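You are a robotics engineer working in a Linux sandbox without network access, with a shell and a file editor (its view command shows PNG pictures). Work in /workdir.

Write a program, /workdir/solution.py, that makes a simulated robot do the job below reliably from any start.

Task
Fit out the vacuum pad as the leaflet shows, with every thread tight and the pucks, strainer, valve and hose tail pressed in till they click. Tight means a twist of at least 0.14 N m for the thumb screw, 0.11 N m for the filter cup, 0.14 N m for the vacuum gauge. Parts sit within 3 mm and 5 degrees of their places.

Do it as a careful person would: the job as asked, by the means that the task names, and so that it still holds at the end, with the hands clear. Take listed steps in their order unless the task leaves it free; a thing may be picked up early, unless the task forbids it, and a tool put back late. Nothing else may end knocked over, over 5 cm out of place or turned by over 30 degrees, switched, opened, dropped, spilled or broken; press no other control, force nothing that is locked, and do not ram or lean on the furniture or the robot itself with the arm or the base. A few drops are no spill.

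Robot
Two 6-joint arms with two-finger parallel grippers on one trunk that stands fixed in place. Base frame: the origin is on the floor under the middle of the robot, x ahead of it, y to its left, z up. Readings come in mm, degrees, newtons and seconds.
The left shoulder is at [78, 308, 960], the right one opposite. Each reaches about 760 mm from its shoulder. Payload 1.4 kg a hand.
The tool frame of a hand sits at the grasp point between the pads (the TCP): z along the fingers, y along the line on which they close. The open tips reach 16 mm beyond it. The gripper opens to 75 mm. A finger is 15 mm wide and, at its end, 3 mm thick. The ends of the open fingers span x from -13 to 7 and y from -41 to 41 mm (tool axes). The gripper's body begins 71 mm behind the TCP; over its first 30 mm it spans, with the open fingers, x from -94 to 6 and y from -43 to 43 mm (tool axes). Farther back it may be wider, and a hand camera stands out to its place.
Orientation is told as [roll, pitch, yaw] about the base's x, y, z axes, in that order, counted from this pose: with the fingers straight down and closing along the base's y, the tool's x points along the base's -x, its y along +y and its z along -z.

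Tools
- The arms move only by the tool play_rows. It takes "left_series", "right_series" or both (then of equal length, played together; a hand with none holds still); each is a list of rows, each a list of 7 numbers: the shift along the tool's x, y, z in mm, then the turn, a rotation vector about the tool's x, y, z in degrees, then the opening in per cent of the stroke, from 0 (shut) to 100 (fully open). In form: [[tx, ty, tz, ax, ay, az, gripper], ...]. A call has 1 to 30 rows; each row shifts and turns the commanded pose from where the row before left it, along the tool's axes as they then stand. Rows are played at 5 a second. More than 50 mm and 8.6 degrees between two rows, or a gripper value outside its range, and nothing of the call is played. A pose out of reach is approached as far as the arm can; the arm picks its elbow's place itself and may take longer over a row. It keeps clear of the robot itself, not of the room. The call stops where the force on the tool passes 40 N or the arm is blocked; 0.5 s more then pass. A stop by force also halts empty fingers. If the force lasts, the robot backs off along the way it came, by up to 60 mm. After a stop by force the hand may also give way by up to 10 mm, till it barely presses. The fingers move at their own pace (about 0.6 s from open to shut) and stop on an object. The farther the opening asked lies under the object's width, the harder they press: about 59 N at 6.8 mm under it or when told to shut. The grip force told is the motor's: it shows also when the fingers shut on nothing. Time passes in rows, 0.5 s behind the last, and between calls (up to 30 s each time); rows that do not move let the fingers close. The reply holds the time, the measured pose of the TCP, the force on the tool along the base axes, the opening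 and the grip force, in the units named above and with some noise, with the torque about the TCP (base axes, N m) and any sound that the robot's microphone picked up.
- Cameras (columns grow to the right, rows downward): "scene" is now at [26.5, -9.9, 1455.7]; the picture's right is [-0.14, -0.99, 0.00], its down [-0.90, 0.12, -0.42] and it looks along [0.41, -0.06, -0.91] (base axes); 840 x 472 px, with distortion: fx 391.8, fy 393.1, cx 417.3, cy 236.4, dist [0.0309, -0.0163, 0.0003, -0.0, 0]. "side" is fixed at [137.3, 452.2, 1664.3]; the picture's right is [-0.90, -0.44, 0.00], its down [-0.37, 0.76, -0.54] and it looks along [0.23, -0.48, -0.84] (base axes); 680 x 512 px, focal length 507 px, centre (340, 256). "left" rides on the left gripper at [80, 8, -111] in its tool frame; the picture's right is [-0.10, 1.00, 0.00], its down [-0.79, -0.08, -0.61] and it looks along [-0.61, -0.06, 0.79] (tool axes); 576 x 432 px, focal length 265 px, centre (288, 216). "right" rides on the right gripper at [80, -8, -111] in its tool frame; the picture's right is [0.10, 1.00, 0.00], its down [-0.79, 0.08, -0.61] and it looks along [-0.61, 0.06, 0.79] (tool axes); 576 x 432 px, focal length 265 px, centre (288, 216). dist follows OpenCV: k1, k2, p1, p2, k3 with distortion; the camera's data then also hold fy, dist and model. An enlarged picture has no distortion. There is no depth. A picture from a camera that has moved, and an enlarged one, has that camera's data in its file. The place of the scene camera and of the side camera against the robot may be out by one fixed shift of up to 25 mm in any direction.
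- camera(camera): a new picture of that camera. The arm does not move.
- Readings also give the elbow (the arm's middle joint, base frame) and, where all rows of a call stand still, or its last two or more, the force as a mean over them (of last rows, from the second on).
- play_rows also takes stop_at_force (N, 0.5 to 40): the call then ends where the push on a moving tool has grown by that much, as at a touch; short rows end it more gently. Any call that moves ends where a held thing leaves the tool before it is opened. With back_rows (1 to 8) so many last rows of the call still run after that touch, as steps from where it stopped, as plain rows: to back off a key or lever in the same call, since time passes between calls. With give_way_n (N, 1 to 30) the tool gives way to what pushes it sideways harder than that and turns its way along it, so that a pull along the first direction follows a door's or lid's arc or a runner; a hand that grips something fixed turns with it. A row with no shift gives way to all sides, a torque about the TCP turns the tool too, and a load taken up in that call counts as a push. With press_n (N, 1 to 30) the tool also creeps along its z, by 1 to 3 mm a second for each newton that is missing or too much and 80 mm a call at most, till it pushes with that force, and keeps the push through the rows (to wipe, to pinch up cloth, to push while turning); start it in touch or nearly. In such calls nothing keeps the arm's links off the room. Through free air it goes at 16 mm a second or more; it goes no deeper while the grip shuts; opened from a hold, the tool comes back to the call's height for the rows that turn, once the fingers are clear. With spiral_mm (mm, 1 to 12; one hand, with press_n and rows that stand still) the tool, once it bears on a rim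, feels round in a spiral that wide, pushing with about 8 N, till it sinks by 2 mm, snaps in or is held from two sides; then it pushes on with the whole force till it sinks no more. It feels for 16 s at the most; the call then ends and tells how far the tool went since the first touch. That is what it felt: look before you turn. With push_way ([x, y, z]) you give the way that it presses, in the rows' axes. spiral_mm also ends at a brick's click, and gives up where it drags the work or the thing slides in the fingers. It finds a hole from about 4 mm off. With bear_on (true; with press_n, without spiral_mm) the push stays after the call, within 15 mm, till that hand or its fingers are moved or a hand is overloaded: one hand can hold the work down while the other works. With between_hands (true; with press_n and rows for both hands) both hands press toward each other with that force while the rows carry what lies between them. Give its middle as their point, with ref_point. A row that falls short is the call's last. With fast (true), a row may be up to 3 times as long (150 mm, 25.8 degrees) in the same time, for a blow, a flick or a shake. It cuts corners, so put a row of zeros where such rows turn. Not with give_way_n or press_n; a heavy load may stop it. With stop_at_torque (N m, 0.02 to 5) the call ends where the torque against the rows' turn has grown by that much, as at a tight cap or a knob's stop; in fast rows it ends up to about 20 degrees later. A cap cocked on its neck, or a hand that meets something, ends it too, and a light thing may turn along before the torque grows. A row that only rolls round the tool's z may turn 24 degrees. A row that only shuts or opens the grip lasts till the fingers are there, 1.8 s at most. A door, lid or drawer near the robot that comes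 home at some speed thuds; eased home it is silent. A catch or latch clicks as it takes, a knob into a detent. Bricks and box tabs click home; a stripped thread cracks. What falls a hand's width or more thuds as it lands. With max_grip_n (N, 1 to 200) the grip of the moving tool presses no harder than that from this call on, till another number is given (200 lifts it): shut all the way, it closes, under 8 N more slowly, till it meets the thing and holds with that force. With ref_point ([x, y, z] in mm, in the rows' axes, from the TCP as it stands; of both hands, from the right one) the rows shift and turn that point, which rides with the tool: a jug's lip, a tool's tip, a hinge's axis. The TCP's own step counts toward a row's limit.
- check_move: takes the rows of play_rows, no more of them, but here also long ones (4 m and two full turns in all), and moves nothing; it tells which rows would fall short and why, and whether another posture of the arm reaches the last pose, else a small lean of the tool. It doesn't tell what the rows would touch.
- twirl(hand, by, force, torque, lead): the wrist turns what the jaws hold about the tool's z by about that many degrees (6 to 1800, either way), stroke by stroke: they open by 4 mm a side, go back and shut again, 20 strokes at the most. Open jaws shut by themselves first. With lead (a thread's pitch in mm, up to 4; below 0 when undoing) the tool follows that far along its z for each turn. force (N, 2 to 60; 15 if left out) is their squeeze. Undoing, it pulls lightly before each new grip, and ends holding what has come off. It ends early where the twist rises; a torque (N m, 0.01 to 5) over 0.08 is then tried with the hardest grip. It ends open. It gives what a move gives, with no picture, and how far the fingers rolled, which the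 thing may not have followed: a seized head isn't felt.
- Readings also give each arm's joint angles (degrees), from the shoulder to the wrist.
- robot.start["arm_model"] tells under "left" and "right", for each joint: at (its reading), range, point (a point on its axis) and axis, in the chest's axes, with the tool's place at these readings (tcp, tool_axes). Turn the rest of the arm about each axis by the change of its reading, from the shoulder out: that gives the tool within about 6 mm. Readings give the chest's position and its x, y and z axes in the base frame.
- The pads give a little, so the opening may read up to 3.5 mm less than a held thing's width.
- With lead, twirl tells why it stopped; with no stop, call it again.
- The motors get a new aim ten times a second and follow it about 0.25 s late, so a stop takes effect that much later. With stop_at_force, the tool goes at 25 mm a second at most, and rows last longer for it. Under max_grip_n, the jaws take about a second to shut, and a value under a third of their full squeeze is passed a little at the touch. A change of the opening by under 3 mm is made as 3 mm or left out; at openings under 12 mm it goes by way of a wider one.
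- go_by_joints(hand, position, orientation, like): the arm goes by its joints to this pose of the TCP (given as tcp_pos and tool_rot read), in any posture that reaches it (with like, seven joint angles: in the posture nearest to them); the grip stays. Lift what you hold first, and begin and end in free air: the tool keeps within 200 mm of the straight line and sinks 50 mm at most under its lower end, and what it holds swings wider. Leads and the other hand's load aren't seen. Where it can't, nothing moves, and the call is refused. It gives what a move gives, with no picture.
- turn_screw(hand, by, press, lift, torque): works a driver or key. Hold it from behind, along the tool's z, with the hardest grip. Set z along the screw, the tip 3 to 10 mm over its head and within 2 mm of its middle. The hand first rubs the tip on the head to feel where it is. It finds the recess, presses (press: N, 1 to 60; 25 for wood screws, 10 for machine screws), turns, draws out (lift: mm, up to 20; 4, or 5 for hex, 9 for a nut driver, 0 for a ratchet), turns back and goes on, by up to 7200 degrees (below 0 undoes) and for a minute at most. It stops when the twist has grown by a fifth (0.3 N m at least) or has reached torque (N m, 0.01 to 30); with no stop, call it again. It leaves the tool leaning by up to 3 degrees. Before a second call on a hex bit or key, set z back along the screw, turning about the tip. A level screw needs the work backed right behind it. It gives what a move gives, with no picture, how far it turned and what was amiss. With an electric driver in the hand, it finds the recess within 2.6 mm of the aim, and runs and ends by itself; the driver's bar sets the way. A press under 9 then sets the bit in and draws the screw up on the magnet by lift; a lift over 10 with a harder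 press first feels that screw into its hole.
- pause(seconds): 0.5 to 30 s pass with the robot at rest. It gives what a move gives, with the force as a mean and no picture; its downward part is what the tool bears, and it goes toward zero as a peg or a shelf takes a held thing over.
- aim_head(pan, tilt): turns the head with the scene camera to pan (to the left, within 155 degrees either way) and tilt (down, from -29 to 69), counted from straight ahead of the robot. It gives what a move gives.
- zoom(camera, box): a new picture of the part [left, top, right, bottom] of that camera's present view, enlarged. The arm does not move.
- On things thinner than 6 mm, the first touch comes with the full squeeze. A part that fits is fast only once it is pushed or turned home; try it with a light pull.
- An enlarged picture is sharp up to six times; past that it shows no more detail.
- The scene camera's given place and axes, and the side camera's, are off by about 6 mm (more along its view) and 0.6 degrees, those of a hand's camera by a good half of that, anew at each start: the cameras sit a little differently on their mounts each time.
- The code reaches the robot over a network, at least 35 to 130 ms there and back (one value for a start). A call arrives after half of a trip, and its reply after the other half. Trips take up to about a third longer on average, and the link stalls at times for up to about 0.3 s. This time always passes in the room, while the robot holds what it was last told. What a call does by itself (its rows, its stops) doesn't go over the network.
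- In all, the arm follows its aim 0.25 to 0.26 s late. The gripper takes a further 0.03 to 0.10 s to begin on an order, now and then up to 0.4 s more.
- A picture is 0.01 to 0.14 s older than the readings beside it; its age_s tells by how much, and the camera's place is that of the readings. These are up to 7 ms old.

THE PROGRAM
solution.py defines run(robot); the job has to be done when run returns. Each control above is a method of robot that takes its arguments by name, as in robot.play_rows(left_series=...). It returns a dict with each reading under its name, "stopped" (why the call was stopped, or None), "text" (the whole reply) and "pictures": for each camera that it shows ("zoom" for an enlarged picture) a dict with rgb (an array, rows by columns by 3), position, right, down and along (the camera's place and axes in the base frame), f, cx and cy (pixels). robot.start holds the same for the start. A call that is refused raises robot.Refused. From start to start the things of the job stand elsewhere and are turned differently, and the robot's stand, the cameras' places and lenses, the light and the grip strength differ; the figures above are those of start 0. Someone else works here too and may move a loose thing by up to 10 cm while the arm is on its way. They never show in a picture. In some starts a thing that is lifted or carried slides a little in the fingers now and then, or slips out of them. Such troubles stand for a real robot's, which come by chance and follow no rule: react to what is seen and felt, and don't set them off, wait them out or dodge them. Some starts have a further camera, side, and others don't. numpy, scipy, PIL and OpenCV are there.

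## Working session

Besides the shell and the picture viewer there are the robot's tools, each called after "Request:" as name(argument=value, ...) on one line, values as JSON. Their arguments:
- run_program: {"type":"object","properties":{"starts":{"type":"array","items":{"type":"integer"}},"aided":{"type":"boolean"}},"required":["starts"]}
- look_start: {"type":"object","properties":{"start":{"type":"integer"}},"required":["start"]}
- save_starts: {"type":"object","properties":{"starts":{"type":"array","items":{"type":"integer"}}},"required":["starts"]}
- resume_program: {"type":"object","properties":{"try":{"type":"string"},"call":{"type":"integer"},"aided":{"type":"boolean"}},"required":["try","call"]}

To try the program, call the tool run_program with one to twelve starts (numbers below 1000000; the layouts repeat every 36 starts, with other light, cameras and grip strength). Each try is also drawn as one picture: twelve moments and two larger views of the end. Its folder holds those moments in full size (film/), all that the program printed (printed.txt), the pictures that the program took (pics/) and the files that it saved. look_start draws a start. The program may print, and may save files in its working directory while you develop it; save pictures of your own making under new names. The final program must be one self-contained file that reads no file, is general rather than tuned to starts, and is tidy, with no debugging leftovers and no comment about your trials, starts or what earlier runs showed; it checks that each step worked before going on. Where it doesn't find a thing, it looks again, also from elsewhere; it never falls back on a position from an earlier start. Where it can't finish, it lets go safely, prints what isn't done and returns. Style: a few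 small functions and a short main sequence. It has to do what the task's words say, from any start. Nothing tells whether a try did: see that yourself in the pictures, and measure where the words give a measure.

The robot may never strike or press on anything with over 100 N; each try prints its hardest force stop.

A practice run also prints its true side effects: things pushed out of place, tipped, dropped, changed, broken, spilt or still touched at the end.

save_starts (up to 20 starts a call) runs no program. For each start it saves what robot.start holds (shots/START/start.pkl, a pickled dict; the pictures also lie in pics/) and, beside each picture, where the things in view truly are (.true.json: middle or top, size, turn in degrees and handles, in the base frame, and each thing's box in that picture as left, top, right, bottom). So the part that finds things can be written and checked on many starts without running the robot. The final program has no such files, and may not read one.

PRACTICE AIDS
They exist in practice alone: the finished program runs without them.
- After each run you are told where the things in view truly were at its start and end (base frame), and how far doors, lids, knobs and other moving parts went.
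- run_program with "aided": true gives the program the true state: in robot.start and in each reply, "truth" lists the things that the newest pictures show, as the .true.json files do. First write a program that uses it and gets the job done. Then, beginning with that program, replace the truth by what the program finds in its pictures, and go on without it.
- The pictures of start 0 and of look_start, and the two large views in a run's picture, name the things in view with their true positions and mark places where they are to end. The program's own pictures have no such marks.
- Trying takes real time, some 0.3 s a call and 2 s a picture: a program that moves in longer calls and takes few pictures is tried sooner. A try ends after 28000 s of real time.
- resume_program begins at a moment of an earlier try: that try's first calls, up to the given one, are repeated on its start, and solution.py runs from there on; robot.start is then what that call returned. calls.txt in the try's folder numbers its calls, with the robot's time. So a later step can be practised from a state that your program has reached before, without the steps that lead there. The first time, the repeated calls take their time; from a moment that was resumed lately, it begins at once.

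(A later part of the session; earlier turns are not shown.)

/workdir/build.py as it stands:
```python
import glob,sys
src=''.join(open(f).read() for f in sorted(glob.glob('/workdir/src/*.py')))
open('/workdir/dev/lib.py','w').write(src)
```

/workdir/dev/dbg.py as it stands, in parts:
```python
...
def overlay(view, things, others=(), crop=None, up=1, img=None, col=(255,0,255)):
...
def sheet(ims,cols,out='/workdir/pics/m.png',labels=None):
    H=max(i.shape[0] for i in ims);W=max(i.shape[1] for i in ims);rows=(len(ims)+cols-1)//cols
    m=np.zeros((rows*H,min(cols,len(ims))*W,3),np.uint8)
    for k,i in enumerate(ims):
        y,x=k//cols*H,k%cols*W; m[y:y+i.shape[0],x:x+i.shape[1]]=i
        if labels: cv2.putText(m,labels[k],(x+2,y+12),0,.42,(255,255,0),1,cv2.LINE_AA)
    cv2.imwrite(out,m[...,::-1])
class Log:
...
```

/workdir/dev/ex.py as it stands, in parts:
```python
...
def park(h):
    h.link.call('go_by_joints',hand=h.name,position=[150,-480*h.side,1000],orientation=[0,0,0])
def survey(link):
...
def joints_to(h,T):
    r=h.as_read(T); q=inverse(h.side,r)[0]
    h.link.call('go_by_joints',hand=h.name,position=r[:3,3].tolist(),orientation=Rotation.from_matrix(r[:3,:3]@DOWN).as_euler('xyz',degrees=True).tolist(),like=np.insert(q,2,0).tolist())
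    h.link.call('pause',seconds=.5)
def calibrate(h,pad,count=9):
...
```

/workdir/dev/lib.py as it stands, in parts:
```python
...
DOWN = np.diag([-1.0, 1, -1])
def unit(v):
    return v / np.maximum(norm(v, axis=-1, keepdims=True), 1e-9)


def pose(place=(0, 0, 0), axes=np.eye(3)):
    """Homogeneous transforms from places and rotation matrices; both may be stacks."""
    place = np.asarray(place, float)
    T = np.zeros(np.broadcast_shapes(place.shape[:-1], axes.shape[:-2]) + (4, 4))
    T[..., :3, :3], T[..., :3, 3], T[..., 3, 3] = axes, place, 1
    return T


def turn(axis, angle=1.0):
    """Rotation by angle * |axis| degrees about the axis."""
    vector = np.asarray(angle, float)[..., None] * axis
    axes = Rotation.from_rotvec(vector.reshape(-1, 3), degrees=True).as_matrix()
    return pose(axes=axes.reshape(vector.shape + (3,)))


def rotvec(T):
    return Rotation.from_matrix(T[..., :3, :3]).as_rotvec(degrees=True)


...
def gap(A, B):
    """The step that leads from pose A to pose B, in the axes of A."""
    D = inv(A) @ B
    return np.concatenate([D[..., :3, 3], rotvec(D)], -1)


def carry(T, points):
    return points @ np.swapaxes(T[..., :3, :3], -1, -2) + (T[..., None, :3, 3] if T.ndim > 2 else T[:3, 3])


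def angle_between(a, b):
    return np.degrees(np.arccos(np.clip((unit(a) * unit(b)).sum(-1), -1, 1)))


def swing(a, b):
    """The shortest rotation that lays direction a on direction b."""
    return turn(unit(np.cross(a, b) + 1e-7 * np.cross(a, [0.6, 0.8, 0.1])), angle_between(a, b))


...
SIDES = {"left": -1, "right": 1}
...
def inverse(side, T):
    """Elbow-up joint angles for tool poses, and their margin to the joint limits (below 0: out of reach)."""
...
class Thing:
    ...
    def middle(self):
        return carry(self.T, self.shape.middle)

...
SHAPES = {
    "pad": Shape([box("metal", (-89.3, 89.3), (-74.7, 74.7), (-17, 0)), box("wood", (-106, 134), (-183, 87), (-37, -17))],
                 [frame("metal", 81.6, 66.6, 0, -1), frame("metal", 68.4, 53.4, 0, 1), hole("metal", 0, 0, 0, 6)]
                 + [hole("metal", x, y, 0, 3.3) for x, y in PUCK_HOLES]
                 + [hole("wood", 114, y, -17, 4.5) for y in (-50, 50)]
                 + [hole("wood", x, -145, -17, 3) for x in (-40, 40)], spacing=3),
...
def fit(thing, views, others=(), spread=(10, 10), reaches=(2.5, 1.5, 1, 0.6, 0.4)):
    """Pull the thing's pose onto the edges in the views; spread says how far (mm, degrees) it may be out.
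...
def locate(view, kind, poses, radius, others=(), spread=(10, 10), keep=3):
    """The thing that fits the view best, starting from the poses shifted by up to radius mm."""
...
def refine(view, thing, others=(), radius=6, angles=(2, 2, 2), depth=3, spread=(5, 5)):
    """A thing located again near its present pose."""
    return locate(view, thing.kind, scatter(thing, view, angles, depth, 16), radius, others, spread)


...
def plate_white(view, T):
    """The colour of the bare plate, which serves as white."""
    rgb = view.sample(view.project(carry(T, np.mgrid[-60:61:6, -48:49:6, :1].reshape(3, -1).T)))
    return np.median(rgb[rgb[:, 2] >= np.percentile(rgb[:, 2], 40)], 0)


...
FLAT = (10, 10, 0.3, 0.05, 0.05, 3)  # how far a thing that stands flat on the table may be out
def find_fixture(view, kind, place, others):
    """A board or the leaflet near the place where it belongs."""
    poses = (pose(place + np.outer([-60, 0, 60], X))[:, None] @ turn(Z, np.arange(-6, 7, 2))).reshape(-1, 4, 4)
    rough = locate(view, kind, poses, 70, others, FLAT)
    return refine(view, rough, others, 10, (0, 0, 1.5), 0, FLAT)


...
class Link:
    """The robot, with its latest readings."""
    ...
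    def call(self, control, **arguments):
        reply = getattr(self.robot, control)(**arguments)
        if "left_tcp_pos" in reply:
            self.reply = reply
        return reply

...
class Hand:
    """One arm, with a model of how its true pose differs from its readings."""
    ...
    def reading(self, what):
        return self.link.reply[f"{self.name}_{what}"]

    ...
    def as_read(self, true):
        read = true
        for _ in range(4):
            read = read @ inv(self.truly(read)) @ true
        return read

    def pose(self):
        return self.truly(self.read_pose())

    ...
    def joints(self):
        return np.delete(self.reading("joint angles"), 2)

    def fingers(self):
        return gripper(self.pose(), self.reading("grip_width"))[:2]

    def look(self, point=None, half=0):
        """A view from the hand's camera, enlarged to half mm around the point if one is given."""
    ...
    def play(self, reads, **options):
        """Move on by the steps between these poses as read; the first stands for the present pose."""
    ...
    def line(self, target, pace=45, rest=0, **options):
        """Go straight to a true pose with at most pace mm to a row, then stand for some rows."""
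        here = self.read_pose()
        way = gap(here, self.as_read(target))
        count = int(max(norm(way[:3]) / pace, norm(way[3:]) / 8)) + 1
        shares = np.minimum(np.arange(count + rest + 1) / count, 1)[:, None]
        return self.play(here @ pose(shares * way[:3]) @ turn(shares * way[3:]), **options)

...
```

```bash
cd /workdir; mkdir -p dev/ck; cat >> dev/ex.py <<'E'

import json,glob,os
def start_no(): return int(os.getcwd().split('start')[-1].split('_')[0])
class W: pass
def setup(robot):
    w=W(); R=Log(robot,False); link=Link(R); w.H={k:Hand(link,k) for k in SIDES}; w.link=link
    for h in w.H.values(): park(h)
    v,o,w.pad=survey(link); w.z0=w.pad.T[2,3]-37; m=w.pad.middle()*[1,1,0]+w.z0*Z
    w.B=[find_fixture(v,k+' board',m-285*SIDES[k]*Y,[w.pad]) for k in SIDES]
    w.leaf=find_fixture(o,'leaflet',(w.B[0].T[:3,3]+w.B[1].T[:3,3])/2+185*X,[w.pad])
    for h in w.H.values():
        h.white=plate_white(v,w.pad.T); calibrate(h,w.pad); park(h)
    w.v=v; w.parts={}
    return w
def save(w,name):
    R=w.link.robot; w.link.robot=None; pickle.dump(w,open(f'/workdir/dev/ck/{name}.pkl','wb')); w.link.robot=R
    print('checkpoint',name,'after call',R.n,'t',w.link.reply['time'])
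def load(robot,name):
    w=pickle.load(open(f'/workdir/dev/ck/{name}.pkl','rb')); w.link.robot=Log(robot,False)
    if 'left_tcp_pos' in robot.start: w.link.reply=robot.start
    return w
def txt(r):
    keep=[l for l in r['text'].split('\n') if not l.startswith(('left_','right_','chest','head','time')) and l.strip()]
    return ' | '.join(keep)
SH=[]
def shot(view,things,label='',crop=None,up=1):
    im=overlay(view,things,crop=crop,up=up); cv2.putText(im,label,(2,12),0,.45,(255,255,0),1,cv2.LINE_AA); SH.append(im); sheet(SH,4 if crop is None else 6)
def grip(h,width,force=200):
    h.opening=width
    return h.link.call('play_rows',**{h.name+'_series':[[0,0,0,0,0,0,min(100,width/.75)]]},max_grip_n=force)
def settle(h,T,n=2,tol=.8):
    for i in range(n):
        h.line(T,rest=1); e=gap(h.pose(),T)
        if norm(e[:3])<tol and norm(e[3:])<.6: break
    return e
E
cat > solution.py <<'E'
import sys; sys.path.insert(0,'/workdir/dev')
from ex import *
def run(robot):
    w=setup(robot); save(w,'s8')
    print([round(b.quality,2) for b in w.B+[w.leaf]])
E
python3 build.py
```

```text
(no output)
```

Request:
run_program(starts=[8])

```text
start 8: the program ran to its end; ended at 66 s after 67 calls; force stops 0; side effects: none; picture: runs/014_start8/film.png
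truly, at the start (base frame, mm): vacuum pad middle [430.0, -90.0, 758.0], turned -90.0 degrees; long seal strip middle [429.0, 278.0, 764.0], turned -91.0 degrees; long seal strip middle [460.0, 236.0, 764.0], turned -90.0 degrees; short seal strip middle [460.0, 192.0, 764.0], turned -90.0 degrees; short seal strip middle [460.0, 148.0, 764.0], turned -90.0 degrees; wooden fence middle [460.0, 100.0, 770.0], turned 0.0 degrees; manifold block middle [509.0, -434.0, 778.0], turned -122.0 degrees; filter cartridge middle [382.0, -326.0, 770.0], turned -160.0 degrees; thumb screw middle [320.0, -400.0, 767.0], turned -90.0 degrees; thumb screw middle [320.0, -455.0, 767.0], turned -90.0 degrees; bronze strainer middle [320.0, -345.0, 758.0], turned -90.0 degrees; support puck middle [351.0, 319.0, 748.0], turned -167.0 degrees; support puck middle [398.0, 368.0, 748.0], turned -178.0 degrees; support puck middle [276.0, 77.0, 750.0], turned 90.0 degrees; support puck middle [253.0, 189.0, 748.0], turned 16.0 degrees; filter cup middle [428.0, -261.0, 778.0], turned 77.0 degrees
truly, at the end (base frame, mm): vacuum pad middle [430.0, -90.0, 758.0], turned -90.0 degrees; long seal strip middle [429.0, 278.0, 764.0], turned -91.0 degrees; long seal strip middle [460.0, 236.0, 764.0], turned -90.0 degrees; short seal strip middle [460.0, 192.0, 764.0], turned -90.0 degrees; short seal strip middle [460.0, 148.0, 764.0], turned -90.0 degrees; wooden fence middle [460.0, 100.0, 770.0], turned 0.0 degrees; manifold block middle [509.0, -434.0, 778.0], turned -122.0 degrees; filter cartridge middle [382.0, -326.0, 770.0], turned -160.0 degrees; thumb screw middle [320.0, -400.0, 767.0], turned -90.0 degrees; thumb screw middle [320.0, -455.0, 767.0], turned -90.0 degrees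; bronze strainer middle [320.0, -345.0, 758.0], turned -90.0 degrees; support puck middle [351.0, 319.0, 748.0], turned -167.0 degrees; support puck middle [398.0, 368.0, 748.0], turned -178.0 degrees; support puck middle [276.0, 77.0, 750.0], turned 90.0 degrees; support puck middle [253.0, 189.0, 748.0], turned 16.0 degrees; filter cup middle [428.0, -261.0, 778.0], turned 77.0 degrees
pad [ 424.74 -110.6   761.22] 0.8927955614942702 [3 2]
 cal 0.64 [ 1.96 14.79 -0.43]; cal 0.77 [-1.62 -0.62  1.49]; cal 0.72 [ 0.11  1.69 -0.48]; cal 0.69 [-0.18  2.94  0.7 ]; cal 0.86 [-1.44  1.13 -1.07]; cal 0.8 [ 0.72  1.42 -0.46]; cal 0.8 [ 0.98 -0.17  1.01]; cal 0.81 [-0.89 -1.84  0.29]; cal 0.73 [ 1.4   0.54 -0.62];
 [  0.38  -0.09   0.35   0.79  -0.08  -6.05   0.41 -17.81  -0.24   0.74   0.14   0.82  -3.43  -0.31  -2.81  -0.21   0.11   0.28   0.    -0.34   0.19   0.19]
 cal 0.76 [-3.12 25.64 -4.13]; cal 0.84 [ 1.87 -3.32  7.38]; cal 0.81 [-0.36 -0.24  3.7 ]; cal 0.84 [ 1.14 -3.75 -0.38]; cal 0.74 [ 1.44 -0.57 -0.15]; cal 0.82 [-0.63 -1.75 -0.09]; cal 0.7 [-1.    0.87 -0.19]; cal 0.76 [-0.03 -0.62 -0.29]; cal 0.66 [-0.63 -0.11 -0.23];
 [  0.68   0.26  -0.21  -0.79   2.85  -1.56  -9.37 -15.83   6.13  -0.01  -0.59   0.36  -0.39   0.54   0.17  -0.1   -0.34  -0.25   0.19  -0.24   1.02   0.43]
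checkpoint s8 after call 67 t 65.9
[np.float64(0.83), np.float64(0.59), np.float64(0.79)]
```

```bash
cd /workdir; cat >> dev/ex.py <<'E'
def truth(w,p,padtruth=(430,-90)):
    return np.array(p,float)+(w.pad.middle()-[*padtruth,758.5])
def best_yaw(h,Ts):
    m=np.minimum(inverse(h.side,h.as_read(Ts))[1],inverse(h.side,h.as_read(pose(50*Z)@Ts))[1]); return m
def fetch(h,th,g,width,others,force=200,up=45,ang=(3,3,3),spread=(4,3),slack=16):
    grip(h,min(75,width+slack),force); joints_to(h,pose(up*Z)@th.T@g)
    v=h.look(th.middle(),th.shape.radius+12); o=h.fingers()+others
    t2=refine(v,th,o,10,ang,2,spread); print('seen',th.kind,round(t2.quality,2),t2.middle()-th.middle(),angle_between(t2.T[:3,2],Z).round(1))
    if ang[2]==0: t2.T=pose(t2.T[:3,3])@swing(th.T[:3,2],t2.T[:3,2])@pose(axes=th.T[:3,:3])
    h.line(pose(14*Z)@t2.T@g,rest=1); e=settle(h,t2.T@g); print(' at grasp',e)
    r=grip(h,0,force); print(' grip',h.reading('grip_width'),h.reading('grasp_force'),txt(r))
    inhand=inv(h.pose())@t2.T; inhand[1,3]-= (carry(inhand,g[:3,3]))[1]
    r=h.line(pose(45*Z)@h.pose(),pace=25,rest=1)
    held=Thing(th.kind,h.pose()@inhand); v=h.look(held.middle(),held.shape.radius+8); T0=held.T
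    q,_=fit(held,[v],h.fingers(),spread=(1.5,3)); print(' held',round(q,2),gap(T0,held.T),txt(r),h.reading('ft_force')); shot(v,[held],'held')
    return inv(h.pose())@held.T
def both(h,w,kind,inhand,others=(),half=110,label=''):
    held=Thing(kind,h.pose()@inhand); v=h.look(held.middle(),half); pad=Thing('pad',w.pad.T); T0=held.T
    q1,_=fit(pad,[v],h.fingers()+[held]+list(others),spread=(2,2,1.5,.3,.3,.5)); q2,_=fit(held,[v],h.fingers(),spread=(.7,1.5),reaches=(1.5,1,.6,.4))
    print(' both',round(q1,2),gap(w.pad.T,pad.T),round(q2,2),gap(T0,held.T),'in pad',gap(pad.T,held.T)); shot(v,[pad,held],label)
    return pad,inv(h.pose())@held.T
def still(h,n,**k):
    return h.play(np.array([np.eye(4)]*(n+1)),**k)
def way(h,d): return (h.pose()[:3,:3].T@d).tolist()
def state(h,r,tag=''):
    print(' ',tag,'t',r['time'],h.pose()[:3,3],'F',h.reading('ft_force'),'Tq',h.reading('ft_torque'),'w',h.reading('grip_width'),'stop',r['stopped'],txt(r))
E
cat > solution.py <<'E'
import sys; sys.path.insert(0,'/workdir/dev')
from ex import *
def run(robot):
    w=load(robot,'s8'); h=w.H['right']
    p=truth(w,[509,-434,778]); p[2]=w.z0+18+20
    th=locate(w.v,'manifold',pose(p)@turn(Z,np.arange(0,360,4))@pose(-SHAPES['manifold'].middle),20,spread=FLAT); print(th.quality,rotvec(th.T))
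    goal=w.pad.T@pose([0,-109,-17])
    gs=np.array([pose([18,0,17])@turn(Z,a)@turn(Y,t)@pose(axes=DOWN)@pose([0,0,-8]) for a in (180,0) for t in (0,-15,15)])
    m=np.minimum(best_yaw(h,th.T@gs),best_yaw(h,goal@gs)); print(m); g=gs[0] if m[0]>5 else gs[m.argmax()]
    ih=fetch(h,th,g,36,[],ang=(1,1,2),spread=(3,3,1,.5,.5,3))
    pre=lambda pad,y,z: pad.T@pose([0,-109+y,-17+z])@inv(ih)
    joints_to(h,pre(w.pad,-22,60)); h.line(pre(w.pad,-20,12),rest=2)
    pad,ih=both(h,w,'manifold',ih,label='hover'); print(settle(h,pre(pad,-18,3),3))
    w.pad,ih=both(h,w,'manifold',ih,label='low'); w.ih=ih; save(w,'s8m')
    r=h.line(pre(w.pad,-18,-2),pace=2,stop_at_force=4); state(h,r,'down')
    pad,ih=both(h,w,'manifold',ih,label='down')
    r=still(h,6,press_n=8,spiral_mm=3,push_way=way(h,w.pad.T[:3,1])); state(h,r,'spiral')
    pad,ih=both(h,w,'manifold',ih,label='in')
E
```

```text
(no output)
```

Request:
resume_program(try="014_start8", call=67)

```text
start 8: the program ran to its end; ended at 89 s after 21 calls; force stops 0; side effects: vp manifold is still touched; picture: runs/015_start8/film.png
truly, at the start (base frame, mm): vacuum pad middle [430.0, -90.0, 758.0], turned -90.0 degrees; long seal strip middle [429.0, 278.0, 764.0], turned -91.0 degrees; long seal strip middle [460.0, 236.0, 764.0], turned -90.0 degrees; short seal strip middle [460.0, 192.0, 764.0], turned -90.0 degrees; short seal strip middle [460.0, 148.0, 764.0], turned -90.0 degrees; wooden fence middle [460.0, 100.0, 770.0], turned 0.0 degrees; manifold block middle [509.0, -434.0, 778.0], turned -122.0 degrees; filter cartridge middle [382.0, -326.0, 770.0], turned -160.0 degrees; thumb screw middle [320.0, -400.0, 767.0], turned -90.0 degrees; thumb screw middle [320.0, -455.0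, 767.0], turned -90.0 degrees; bronze strainer middle [320.0, -345.0, 758.0], turned -90.0 degrees; support puck middle [351.0, 319.0, 748.0], turned -167.0 degrees; support puck middle [398.0, 368.0, 748.0], turned -178.0 degrees; support puck middle [276.0, 77.0, 750.0], turned 90.0 degrees; support puck middle [253.0, 189.0, 748.0], turned 16.0 degrees; filter cup middle [428.0, -261.0, 778.0], turned 77.0 degrees
truly, at the end (base frame, mm): vacuum pad middle [430.0, -90.0, 758.0], turned -90.0 degrees; long seal strip middle [429.0, 278.0, 764.0], turned -91.0 degrees; long seal strip middle [460.0, 236.0, 764.0], turned -90.0 degrees; short seal strip middle [460.0, 192.0, 764.0], turned -90.0 degrees; short seal strip middle [460.0, 148.0, 764.0], turned -90.0 degrees; wooden fence middle [460.0, 100.0, 770.0], turned 0.0 degrees; manifold block middle [415.0, -151.0, 784.0], turned -91.0 degrees; filter cartridge middle [382.0, -326.0, 770.0], turned -160.0 degrees; thumb screw middle [320.0, -400.0, 767.0], turned -90.0 degrees; thumb screw middle [320.0, -455.0, 767.0], turned -90.0 degrees; bronze strainer middle [320.0, -345.0, 758.0], turned -90.0 degrees; support puck middle [351.0, 319.0, 748.0], turned -167.0 degrees; support puck middle [398.0, 368.0, 748.0], turned -178.0 degrees; support puck middle [276.0, 77.0, 750.0], turned 90.0 degrees; support puck middle [253.0, 189.0, 748.0], turned 16.0 degrees; filter cup middle [431.0, -240.0, 772.0], turned 83.0 degrees
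0.7040241902741857 [  0.     0.02 -31.99]
[-44.17 -46.12 -43.07 -17.68  37.19 -69.94]
seen manifold 0.7 [-0.09 -1.28  1.31] 0.4
 at grasp [-0.65  0.15 -0.2  -0.29 -0.17 -0.17]
 grip 35.8 54.6 right joints allow a turn about the tool's z of: [100.0, -140.0]
 held 0.68 [ 0.37 -0.2  -0.21 -0.56 -0.1  -0.33] right joints allow a turn about the tool's z of: [100.0, -140.0] [-1.4, 0.4, -4.8]
 both 0.76 [-0.4   1.07 -0.35  0.04 -0.18  0.14] 0.66 [-0.15  0.02  0.14  0.21  0.14  0.02] in pad [   2.46 -130.2    11.14    0.48   -0.94   -0.05]
[-0.42 -0.97 -2.17  0.01  0.06 -0.08]
 both 0.74 [-0.1   0.11 -0.04 -0.22 -0.17  0.02] 0.68 [ 0.06 -0.01 -0.06 -0.13 -0.05 -0.02] in pad [   0.19 -124.96  -17.14    0.16   -0.11    0.02]
checkpoint s8m after call 17 t 81.7
  down t 82.9 [ 427.32 -188.52  787.82] F [1.0, 0.8, -4.5] Tq [0.06, -0.09, 0.02] w 35.8 stop None right joints allow a turn about the tool's z of: [100.0, -140.0]
 both 0.76 [ 0.51 -1.09 -0.01 -0.   -0.01 -0.11] 0.68 [ 0.02 -0.   -0.03 -0.04 -0.01 -0.  ] in pad [   0.12 -124.96  -17.26    0.12   -0.12    0.02]
  spiral t 88.5 [ 425.69 -168.97  791.03] F [1.0, -0.2, -0.7] Tq [0.13, -0.04, 0.01] w 35.8 stop stopped in row 6 (right hand): it sank and bears again, or is held from two sides; the commanded pose is now the measured one right joints allow a turn about the tool's z of: [90.0, -150.0] | the right tool went since the first touch: [1.4, 12.0, 1.4] | stopped in row 6 (right hand): it sank and bears again, or is held from two sides; the commanded pose is now the measured one
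 both 0.71 [-0.95  1.47  0.11  0.07  0.03  0.11] 0.69 [-0.06  0.04  0.16  0.28  0.02  0.03] in pad [  -0.66 -110.27  -13.55   -5.42    0.38   -0.7 ]
```

View /workdir/pics/m.png

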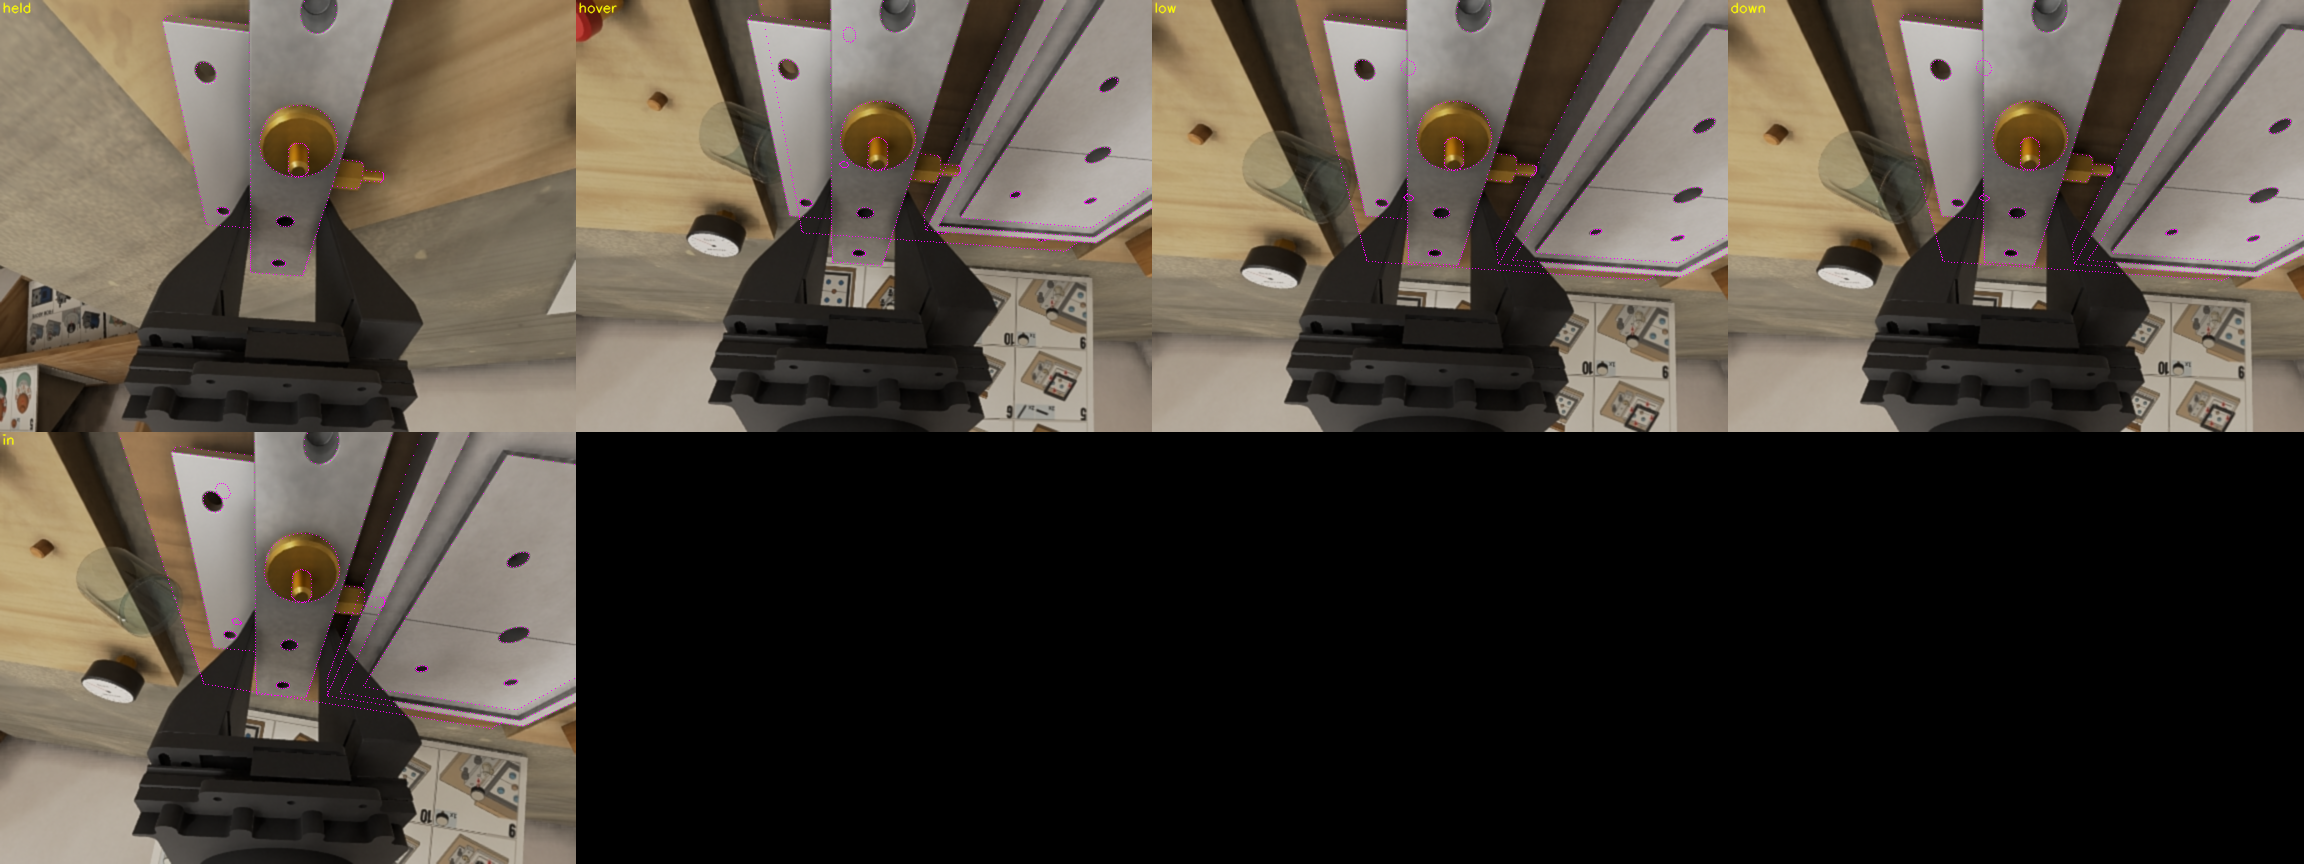

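```bash
cd /workdir; python3 - <<'E'
s=open('dev/ex.py').read()
s=s.replace("grip(h,min(75,width+slack),force); joints_to(h,pose(up*Z)@th.T@g)","grip(h,min(75,width+slack),force); over(h,pose(up*Z)@th.T@g)")
s=s.replace("def txt(r):\n    keep=[l for l in r['text'].split('\\n') if not l.startswith(('left_','right_','chest','head','time')) and l.strip()]","def txt(r):\n    keep=[l for l in r['text'].split('\\n') if not l.startswith(('left_','right_','chest','head','time','stopped','right joints','left joints')) and l.strip()]")
s=s.replace("def shot(view,things,label='',crop=None,up=1):\n    im=overlay(view,things,crop=crop,up=up);","def shot(view,things,label='',crop=None,up=.75):\n    im=overlay(view,things,crop=crop,up=up);")
s+='''
def over(h,T,z=880):
    P=h.pose()
    if P[2,3]<z-8: h.line(pose((z-P[2,3])*Z)@P)
    U=pose(max(0,z-T[2,3])*Z)@T; joints_to(h,U); h.line(T,pace=30,rest=2)
def round_grasp(h,Ts,zc,kz,tilt=0,prefer=None):
    gs=np.array([pose([0,0,zc])@turn(Z,a)@turn(Y,tilt)@pose(axes=DOWN)@pose([0,0,-kz]) for a in range(0,360,10)])
    m=best_yaw(h,Ts@gs)
    if prefer is not None: m=np.where(m>8,-abs(inverse(h.side,h.as_read(Ts@gs))[0][:,5]-prefer),-999+m)
    return gs[m.argmax()]
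def release(h,width,up=45):
    grip(h,width); return h.line(pose(up*Z)@h.pose(),pace=25,rest=2)
def peg(h,w,kind,ih,goal,tip,zc,others,prefer=0,label=''):
    """goal in pad frame; hover the tip 3mm above the mouth; tip = rise of the part's seat at that time"""
    g=inv(ih); Ts=np.array([goal@turn(Z,a)@g for a in range(0,360,10)]); q,m=inverse(h.side,h.as_read(w.pad.T@Ts)); m2=best_yaw(h,w.pad.T@Ts)
    k=np.where(m2>8,-abs(q[:,5]-prefer),-999+m2).argmax(); G=goal@turn(Z,10*k)
    at=lambda z: w.pad.T@pose(z*Z)@G@inv(ih)
    over(h,at(tip+14)); w.pad,ih=both(h,w,kind,ih,others,80,label); print(' settle',settle(h,at(tip+3),3))
    return ih,G
'''
open('dev/ex.py','w').write(s)
E
cat > solution.py <<'E'
import sys; sys.path.insert(0,'/workdir/dev')
from ex import *
def run(robot):
    w=load(robot,'s8'); h=w.H['right']
    p=truth(w,[509,-434,778]); p[2]=w.z0+18+20
    th=locate(w.v,'manifold',pose(p)@turn(Z,np.arange(-40,-20,4))@pose(-SHAPES['manifold'].middle),20,spread=FLAT)
    goal=w.pad.T@pose([0,-109,-17])
    g=pose([18,0,17])@turn(Z,0)@turn(Y,-15)@pose(axes=DOWN)@pose([0,0,-8])
    ih=fetch(h,th,g,36,[],ang=(1,1,2),spread=(3,3,1,.5,.5,3))
    pre=lambda pad,y,z: pad.T@pose([0,-109+y,-17+z])@inv(ih)
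    over(h,pre(w.pad,-18,14),900)
    w.pad,ih=both(h,w,'manifold',ih,label='hover'); print(settle(h,pre(w.pad,-16,1),3))
    r=still(h,6,press_n=6,spiral_mm=3,push_way=way(h,unit(w.pad.T[:3,1]-.0*Z))); state(h,r,'spiral')
    pad,ih=both(h,w,'manifold',ih,label='in')
    r=release(h,56); state(h,r,'rel')
    man=Thing('manifold',w.pad.T@pose([0,-109,-17])); v=h.look(man.middle(),100); print(fit(w.pad,[v],h.fingers()+[man],(2,1))[0],fit(man,[v],h.fingers(),(2,2))[0],gap(w.pad.T,man.T)); shot(v,[man,w.pad],'done')
    w.man=man
    sc=Thing('screw',pose([*truth(w,[320,-400,0])[:2],w.z0+18])); g=round_grasp(h,sc.T,26,10,prefer=0)
    ih=fetch(h,sc,g,22,[],ang=(1,1,0),spread=(3,3,1,.5,.5,.1))
    ih,G=peg(h,w,'screw',ih,pose([-40,-145,-11]),14,26,[man],label='screw'); w.ih=ih;w.G=G; save(w,'s8s')
    r=still(h,4,press_n=6,spiral_mm=3); state(h,r,'spiral')
    pad,ih=both(h,w,'screw',ih,[man],80,'in')
    r=h.link.call('twirl',hand='right',by=1800,force=15,torque=.2,lead=1); state(h,r,'twirl')
    pad,ih=both(h,w,'screw',ih,[man],80,'twirled')
E
```

```text
(no output)
```

Request:
resume_program(try="014_start8", call=67)

```text
start 8: the program ran to its end; ended at 218 s after 48 calls; force stops 0; side effects: none; picture: runs/016_start8/film.png
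truly, at the start (base frame, mm): vacuum pad middle [430.0, -90.0, 758.0], turned -90.0 degrees; long seal strip middle [429.0, 278.0, 764.0], turned -91.0 degrees; long seal strip middle [460.0, 236.0, 764.0], turned -90.0 degrees; short seal strip middle [460.0, 192.0, 764.0], turned -90.0 degrees; short seal strip middle [460.0, 148.0, 764.0], turned -90.0 degrees; wooden fence middle [460.0, 100.0, 770.0], turned 0.0 degrees; manifold block middle [509.0, -434.0, 778.0], turned -122.0 degrees; filter cartridge middle [382.0, -326.0, 770.0], turned -160.0 degrees; thumb screw middle [320.0, -400.0, 767.0], turned -90.0 degrees; thumb screw middle [320.0, -455.0, 767.0], turned -90.0 degrees; bronze strainer middle [320.0, -345.0, 758.0], turned -90.0 degrees; support puck middle [351.0, 319.0, 748.0], turned -167.0 degrees; support puck middle [398.0, 368.0, 748.0], turned -178.0 degrees; support puck middle [276.0, 77.0, 750.0], turned 90.0 degrees; support puck middle [253.0, 189.0, 748.0], turned 16.0 degrees; filter cup middle [428.0, -261.0, 778.0], turned 77.0 degrees
truly, at the end (base frame, mm): vacuum pad middle [430.0, -86.0, 758.0], turned -90.0 degrees; long seal strip middle [429.0, 278.0, 764.0], turned -91.0 degrees; long seal strip middle [460.0, 236.0, 764.0], turned -90.0 degrees; short seal strip middle [460.0, 192.0, 764.0], turned -90.0 degrees; short seal strip middle [460.0, 148.0, 764.0], turned -90.0 degrees; wooden fence middle [460.0, 100.0, 770.0], turned 0.0 degrees; manifold block middle [415.0, -147.0, 780.0], turned -91.0 degrees; filter cartridge middle [382.0, -326.0, 770.0], turned -160.0 degrees; thumb screw middle [375.0, -182.0, 779.0], turned -147.0 degrees; thumb screw middle [320.0, -455.0, 767.0], turned -90.0 degrees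; bronze strainer middle [320.0, -345.0, 758.0], turned -90.0 degrees; support puck middle [351.0, 319.0, 748.0], turned -167.0 degrees; support puck middle [398.0, 368.0, 748.0], turned -178.0 degrees; support puck middle [276.0, 77.0, 750.0], turned 90.0 degrees; support puck middle [253.0, 189.0, 748.0], turned 16.0 degrees; filter cup middle [428.0, -261.0, 778.0], turned 77.0 degrees
seen manifold 0.7 [-0.62 -2.2   1.32] 0.3
 at grasp [-1.5   0.21  0.07 -0.09  0.19  0.  ]
 grip 35.8 54.9 
 held 0.66 [ 0.18 -0.12 -0.13 -0.25  0.14 -0.26]  [-1.3, -0.2, -6.5]
 both 0.7 [ 0.32  0.55 -0.14 -0.05 -0.3  -0.05] 0.69 [-0.1   0.02  0.1   0.1   0.    0.  ] in pad [  -1.49 -126.38    8.34    0.24   -0.56    0.06]
[ 0.56  0.36 -1.19  0.06 -0.04 -0.  ]
  spiral t 97.7 [ 425.73 -164.26  791.68] F [0.8, -0.6, -2.7] Tq [0.09, -0.02, 0.04] w 35.8 stop stopped in row 6 (right hand): it sank and bears again, or is held from two sides; the commanded pose is now the measured one the right tool went since the first touch: [-0.2, 5.5, 2.4]
 both 0.34 [ 0.99  1.29 -0.86 -0.1   0.11 -0.27] 0.7 [ 0.44 -0.   -0.58  0.41 -1.58  0.29] in pad [  -0.96 -106.09  -12.1    -5.56   -0.57    0.08]
  rel t 100.2 [ 421.55 -166.    830.6 ] F [0.8, 0.0, -0.5] Tq [0.02, -0.01, 0.02] w 55.7 stop None 
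0.3576667999290391 0.19811639359531671 [   0.69 -109.2   -17.08    0.42    0.19   -0.03]
seen screw 0.67 [ 2.94 -3.34 -1.34] 0.7
 at grasp [ 0.18 -0.53 -1.25  0.27 -0.11  0.09]
 grip 20.7 55.1 
 held 0.74 [-0.34  0.05  0.36 -0.06  0.53  0.04]  [0.6, 0.3, -0.2]
 both 0.36 [ 0.58  1.78 -0.42  0.59 -0.24 -0.12] 0.75 [-0.06 -0.01  0.14 -0.1   0.11 -0.02] in pad [ -38.09 -146.72   23.01   -0.72    0.17   40.12]
 settle [-0.11  0.09 -1.02  0.09 -0.14 -0.18]
checkpoint s8s after call 44 t 119.3
  spiral t 137.1 [ 371.56 -204.1   805.31] F [0.8, 2.1, 6.6] Tq [-0.4, -0.04, 0.0] w 20.7 stop None the right tool went since the first touch: [0.3, 2.1, -3.3]
 both 0.82 [ 0.72  0.79 -0.8  -0.69  0.23  0.  ] 0.67 [-0.23 -0.11  0.11 -0.08  0.24 -0.05] in pad [ -39.48 -144.75   -7.29    0.22    0.18   39.56]
  twirl t 217.8 [ 373.97 -200.28  822.44] F [-0.3, -0.1, 0.3] Tq [-0.03, -0.05, 0.01] w 0.0 stop the grip shut on nothing fingers rolled: 460.0 | strokes: 4
 both 0.75 [ 0.45  1.98 -0.42 -0.75  0.08  0.07] 0.14 [-0.13  0.2  -0.08  0.02  0.02 -0.  ] in pad [ -36.6  -141.03    9.33    0.09   -2.79  122.62]
```

View /workdir/pics/m.png

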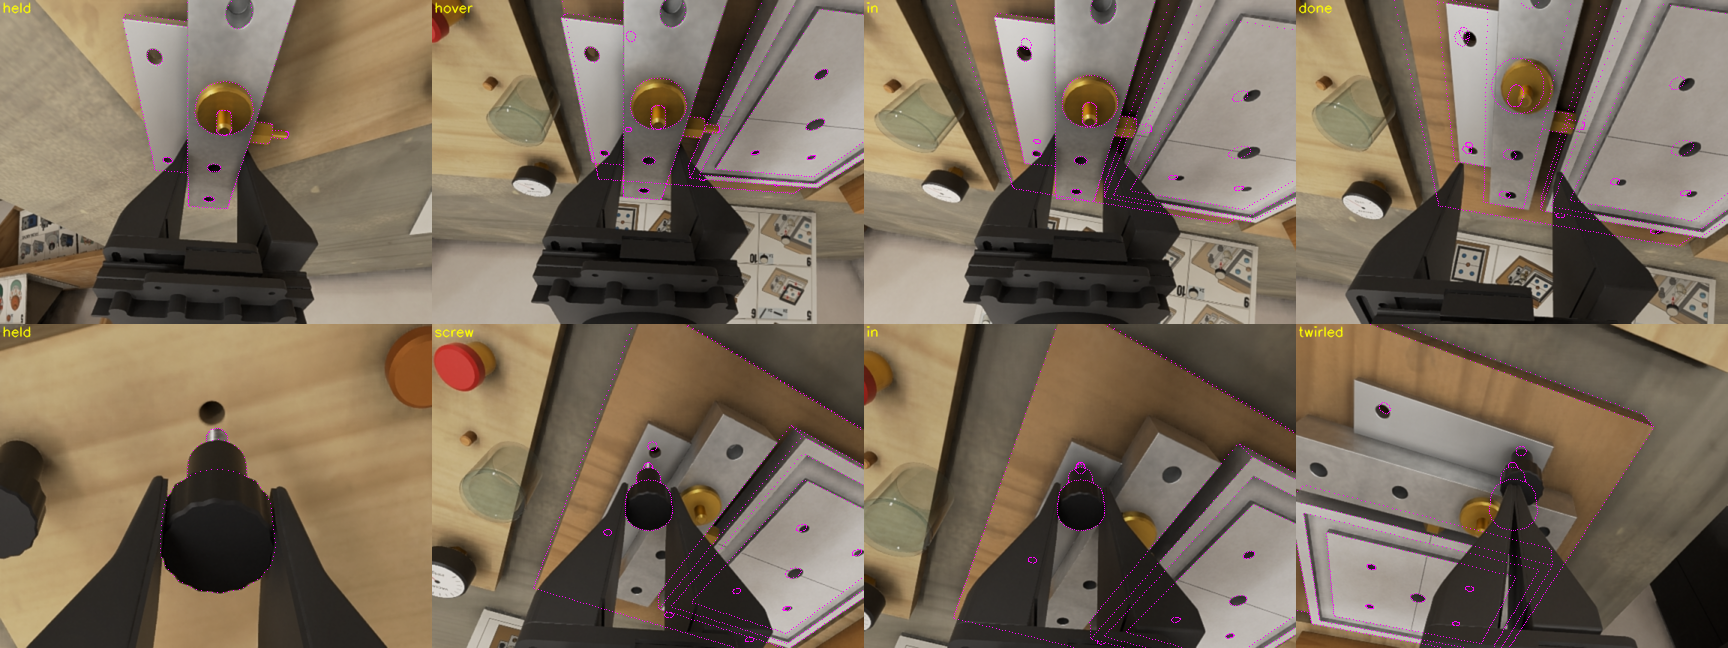

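```bash
cd /workdir; tail -8 runs/016_start8/calls.txt | cut -c1-200; cat >> dev/ex.py <<'E'
def spin(h,point,angle,pace=8,drop=0,**k):
    P=h.pose(); n=int(abs(angle)/pace)+1; s=np.linspace(0,1,n+1)
    T=pose(-drop*s[:,None]*Z)@pose(point)@turn(Z,angle*s)@pose(-point)@P
    return h.play(h.as_read(T),**k)
E
cat > solution.py <<'E'
import sys; sys.path.insert(0,'/workdir/dev')
from ex import *
def run(robot):
    w=load(robot,'s8s'); h=w.H['right']; man=w.man; ih=w.ih
    r=still(h,8,press_n=5); state(h,r,'press')
    w.pad,ih=both(h,w,'screw',ih,[man],80,'in'); w.pad,ih=both(h,w,'screw',ih,[man],80,'in')
    c=(h.pose()@ih)[:3,3]; print('q',h.joints())
    r=spin(h,c,-90,press_n=4); state(h,r,'first'); print('q',h.joints())
    for k in range(8):
        grip(h,32); sc=Thing('screw',h.pose()@ih); v=h.look(sc.middle(),35); q=fit(sc,[v],h.fingers(),(2,2))[0]; print('screw',round(q,2),gap(w.pad.T,sc.T)); shot(v,[sc])
        r=spin(h,c,180); e=settle(h,pose(carry(sc.T,26*Z))@turn(Z,rotvec(h.pose()@pose(axes=DOWN))[2])@pose([0,0,10],DOWN)); print(e,h.joints())
        grip(h,0,15); r=spin(h,c,-180,drop=.4); state(h,r,'stroke')
E
```

```text
108 116.2 s zoom
109 117.3 s play_rows
110 118.3 s play_rows
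111 119.3 s play_rows
112 137.1 s play_rows
113 137.1 s zoom
114 217.8 s twirl
115 217.9 s zoom
```

Request:
resume_program(try="016_start8", call=111)

```text
start 8: the program ran to its end; ended at 250 s after 60 calls; force stops 0; side effects: none; picture: runs/017_start8/film.png
truly, at the start (base frame, mm): vacuum pad middle [430.0, -90.0, 758.0], turned -90.0 degrees; long seal strip middle [429.0, 278.0, 764.0], turned -91.0 degrees; long seal strip middle [460.0, 236.0, 764.0], turned -90.0 degrees; short seal strip middle [460.0, 192.0, 764.0], turned -90.0 degrees; short seal strip middle [460.0, 148.0, 764.0], turned -90.0 degrees; wooden fence middle [460.0, 100.0, 770.0], turned 0.0 degrees; manifold block middle [509.0, -434.0, 778.0], turned -122.0 degrees; filter cartridge middle [382.0, -326.0, 770.0], turned -160.0 degrees; thumb screw middle [320.0, -400.0, 767.0], turned -90.0 degrees; thumb screw middle [320.0, -455.0, 767.0], turned -90.0 degrees; bronze strainer middle [320.0, -345.0, 758.0], turned -90.0 degrees; support puck middle [351.0, 319.0, 748.0], turned -167.0 degrees; support puck middle [398.0, 368.0, 748.0], turned -178.0 degrees; support puck middle [276.0, 77.0, 750.0], turned 90.0 degrees; support puck middle [253.0, 189.0, 748.0], turned 16.0 degrees; filter cup middle [428.0, -261.0, 778.0], turned 77.0 degrees
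truly, at the end (base frame, mm): vacuum pad middle [430.0, -86.0, 758.0], turned -90.0 degrees; long seal strip middle [429.0, 278.0, 764.0], turned -91.0 degrees; long seal strip middle [460.0, 236.0, 764.0], turned -90.0 degrees; short seal strip middle [460.0, 192.0, 764.0], turned -90.0 degrees; short seal strip middle [460.0, 148.0, 764.0], turned -90.0 degrees; wooden fence middle [460.0, 100.0, 770.0], turned 0.0 degrees; manifold block middle [416.0, -148.0, 780.0], turned -90.0 degrees; filter cartridge middle [382.0, -326.0, 770.0], turned -160.0 degrees; thumb screw middle [375.0, -182.0, 778.0], turned 47.0 degrees; thumb screw middle [320.0, -455.0, 767.0], turned -90.0 degrees; bronze strainer middle [320.0, -345.0, 758.0], turned -90.0 degrees; support puck middle [351.0, 319.0, 748.0], turned -167.0 degrees; support puck middle [398.0, 368.0, 748.0], turned -178.0 degrees; support puck middle [276.0, 77.0, 750.0], turned 90.0 degrees; support puck middle [253.0, 189.0, 748.0], turned 16.0 degrees; filter cup middle [428.0, -261.0, 778.0], turned 77.0 degrees
  press t 121.5 [ 370.52 -204.33  808.93] F [0.2, -0.6, 4.0] Tq [-0.04, 0.02, 0.02] w 20.4 stop None 
 both 0.36 [-0.13 -0.21 -0.01  0.27  0.16  0.07] 0.63 [ 0.01 -0.    0.04 -0.03 -0.03 -0.03] in pad [ -39.52 -143.45   -2.08   -0.14   -0.15   39.83]
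 both 0.38 [ 0.01  0.14 -0.01  0.19  0.08  0.01] 0.67 [ 0.01 -0.03  0.05 -0.12 -0.17 -0.03] in pad [ -39.53 -143.6    -1.59   -0.4    -0.36   39.8 ]
q [ 18.   33.5 102.7  44.2  85.7   0.8]
  first t 124.8 [ 370.31 -203.03  805.28] F [0.2, -1.4, 6.2] Tq [-0.04, -0.12, 0.03] w 20.7 stop None 
q [ 11.7  26.7 114.7  38.9  87.6  83.6]
screw 0.71 [ -40.21 -143.36   -5.14   -0.94   -0.6   -50.  ]
[ 0.35  0.37  0.24 -0.16 -0.01  0.27] [ 26.2  27.  113.6  40.4  86.9 -80.6]
  stroke t 139.7 [ 370.81 -202.91  807.64] F [0.7, -0.1, 0.8] Tq [0.12, -0.11, 0.04] w 21.0 stop None 
screw 0.77 [ -39.89 -143.76   -3.78   -1.42   -0.84  -50.34]
[ 0.49  1.85  3.33 -0.38  0.    0.3 ] [ 26.1  26.6 112.9  41.3  86.9 -80.3]
  stroke t 154.8 [ 370.56 -202.41  812.63] F [1.0, -1.1, 1.2] Tq [0.02, 0.09, 0.02] w 21.0 stop None 
screw 0.21 [ -38.73 -142.63    1.9    -1.02    0.1   -50.26]
[ 0.57  2.72  1.72 -0.29  0.11  0.39] [ 26.   26.6 111.8  42.5  86.8 -80.2]
  stroke t 169.8 [ 370.74 -201.98  816.95] F [1.6, -0.5, 0.6] Tq [-0.04, 0.05, 0.0] w 20.7 stop None 
screw 0.25 [ -37.72 -141.81    6.15   -1.23   -0.66  -50.91]
[ 0.32  1.18  1.69 -0.33 -0.07  0.06] [ 26.2  26.2 111.4  43.4  87.  -79.3]
  stroke t 185.7 [ 368.83 -203.1   821.14] F [1.8, 0.8, 0.6] Tq [0.02, -0.03, 0.01] w 0.0 stop None 
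screw 0.2 [ -52.19 -145.58   10.85   -3.2     1.72  -51.46]
[-1.32 -5.21 -1.31  1.07 -0.37 -0.07] [ 26.6  23.6 114.9  43.9  87.  -77.7]
  stroke t 201.7 [ 387.78 -194.91  825.01] F [1.1, 0.8, -0.5] Tq [-0.02, -0.01, 0.06] w 0.0 stop None 
screw 0.09 [ -22.26 -133.93   14.56    0.38   -0.44  -52.51]
[ 1.39  0.82  1.24 -0.21 -0.11  0.45] [ 26.2  28.6 105.5  47.   87.  -77.6]
  stroke t 217.5 [ 353.56 -215.62  824.34] F [0.1, 0.8, 0.2] Tq [0.01, 0.02, 0.01] w 0.0 stop None 
screw 0.12 [ -57.2  -154.96   13.77   -2.03    1.09  -53.5 ]
[-0.15  0.42 -0.08 -0.12 -0.01  0.26] [ 25.4  21.6 116.8  42.8  86.9 -78. ]
  stroke t 233.3 [ 387.37 -186.83  825.67] F [1.8, -0.4, -0.3] Tq [0.02, -0.02, 0.01] w 0.0 stop None 
screw 0.22 [ -22.53 -126.4    14.45   -1.34   -0.04  -53.67]
[-0.89  0.73  0.01 -0.07 -0.07  0.19] [ 26.9  29.6 104.2  47.5  86.9 -76.4]
  stroke t 249.7 [ 350.66 -219.21  822.07] F [-0.5, -0.3, -1.0] Tq [0.0, -0.01, 0.0] w 0.0 stop None
```

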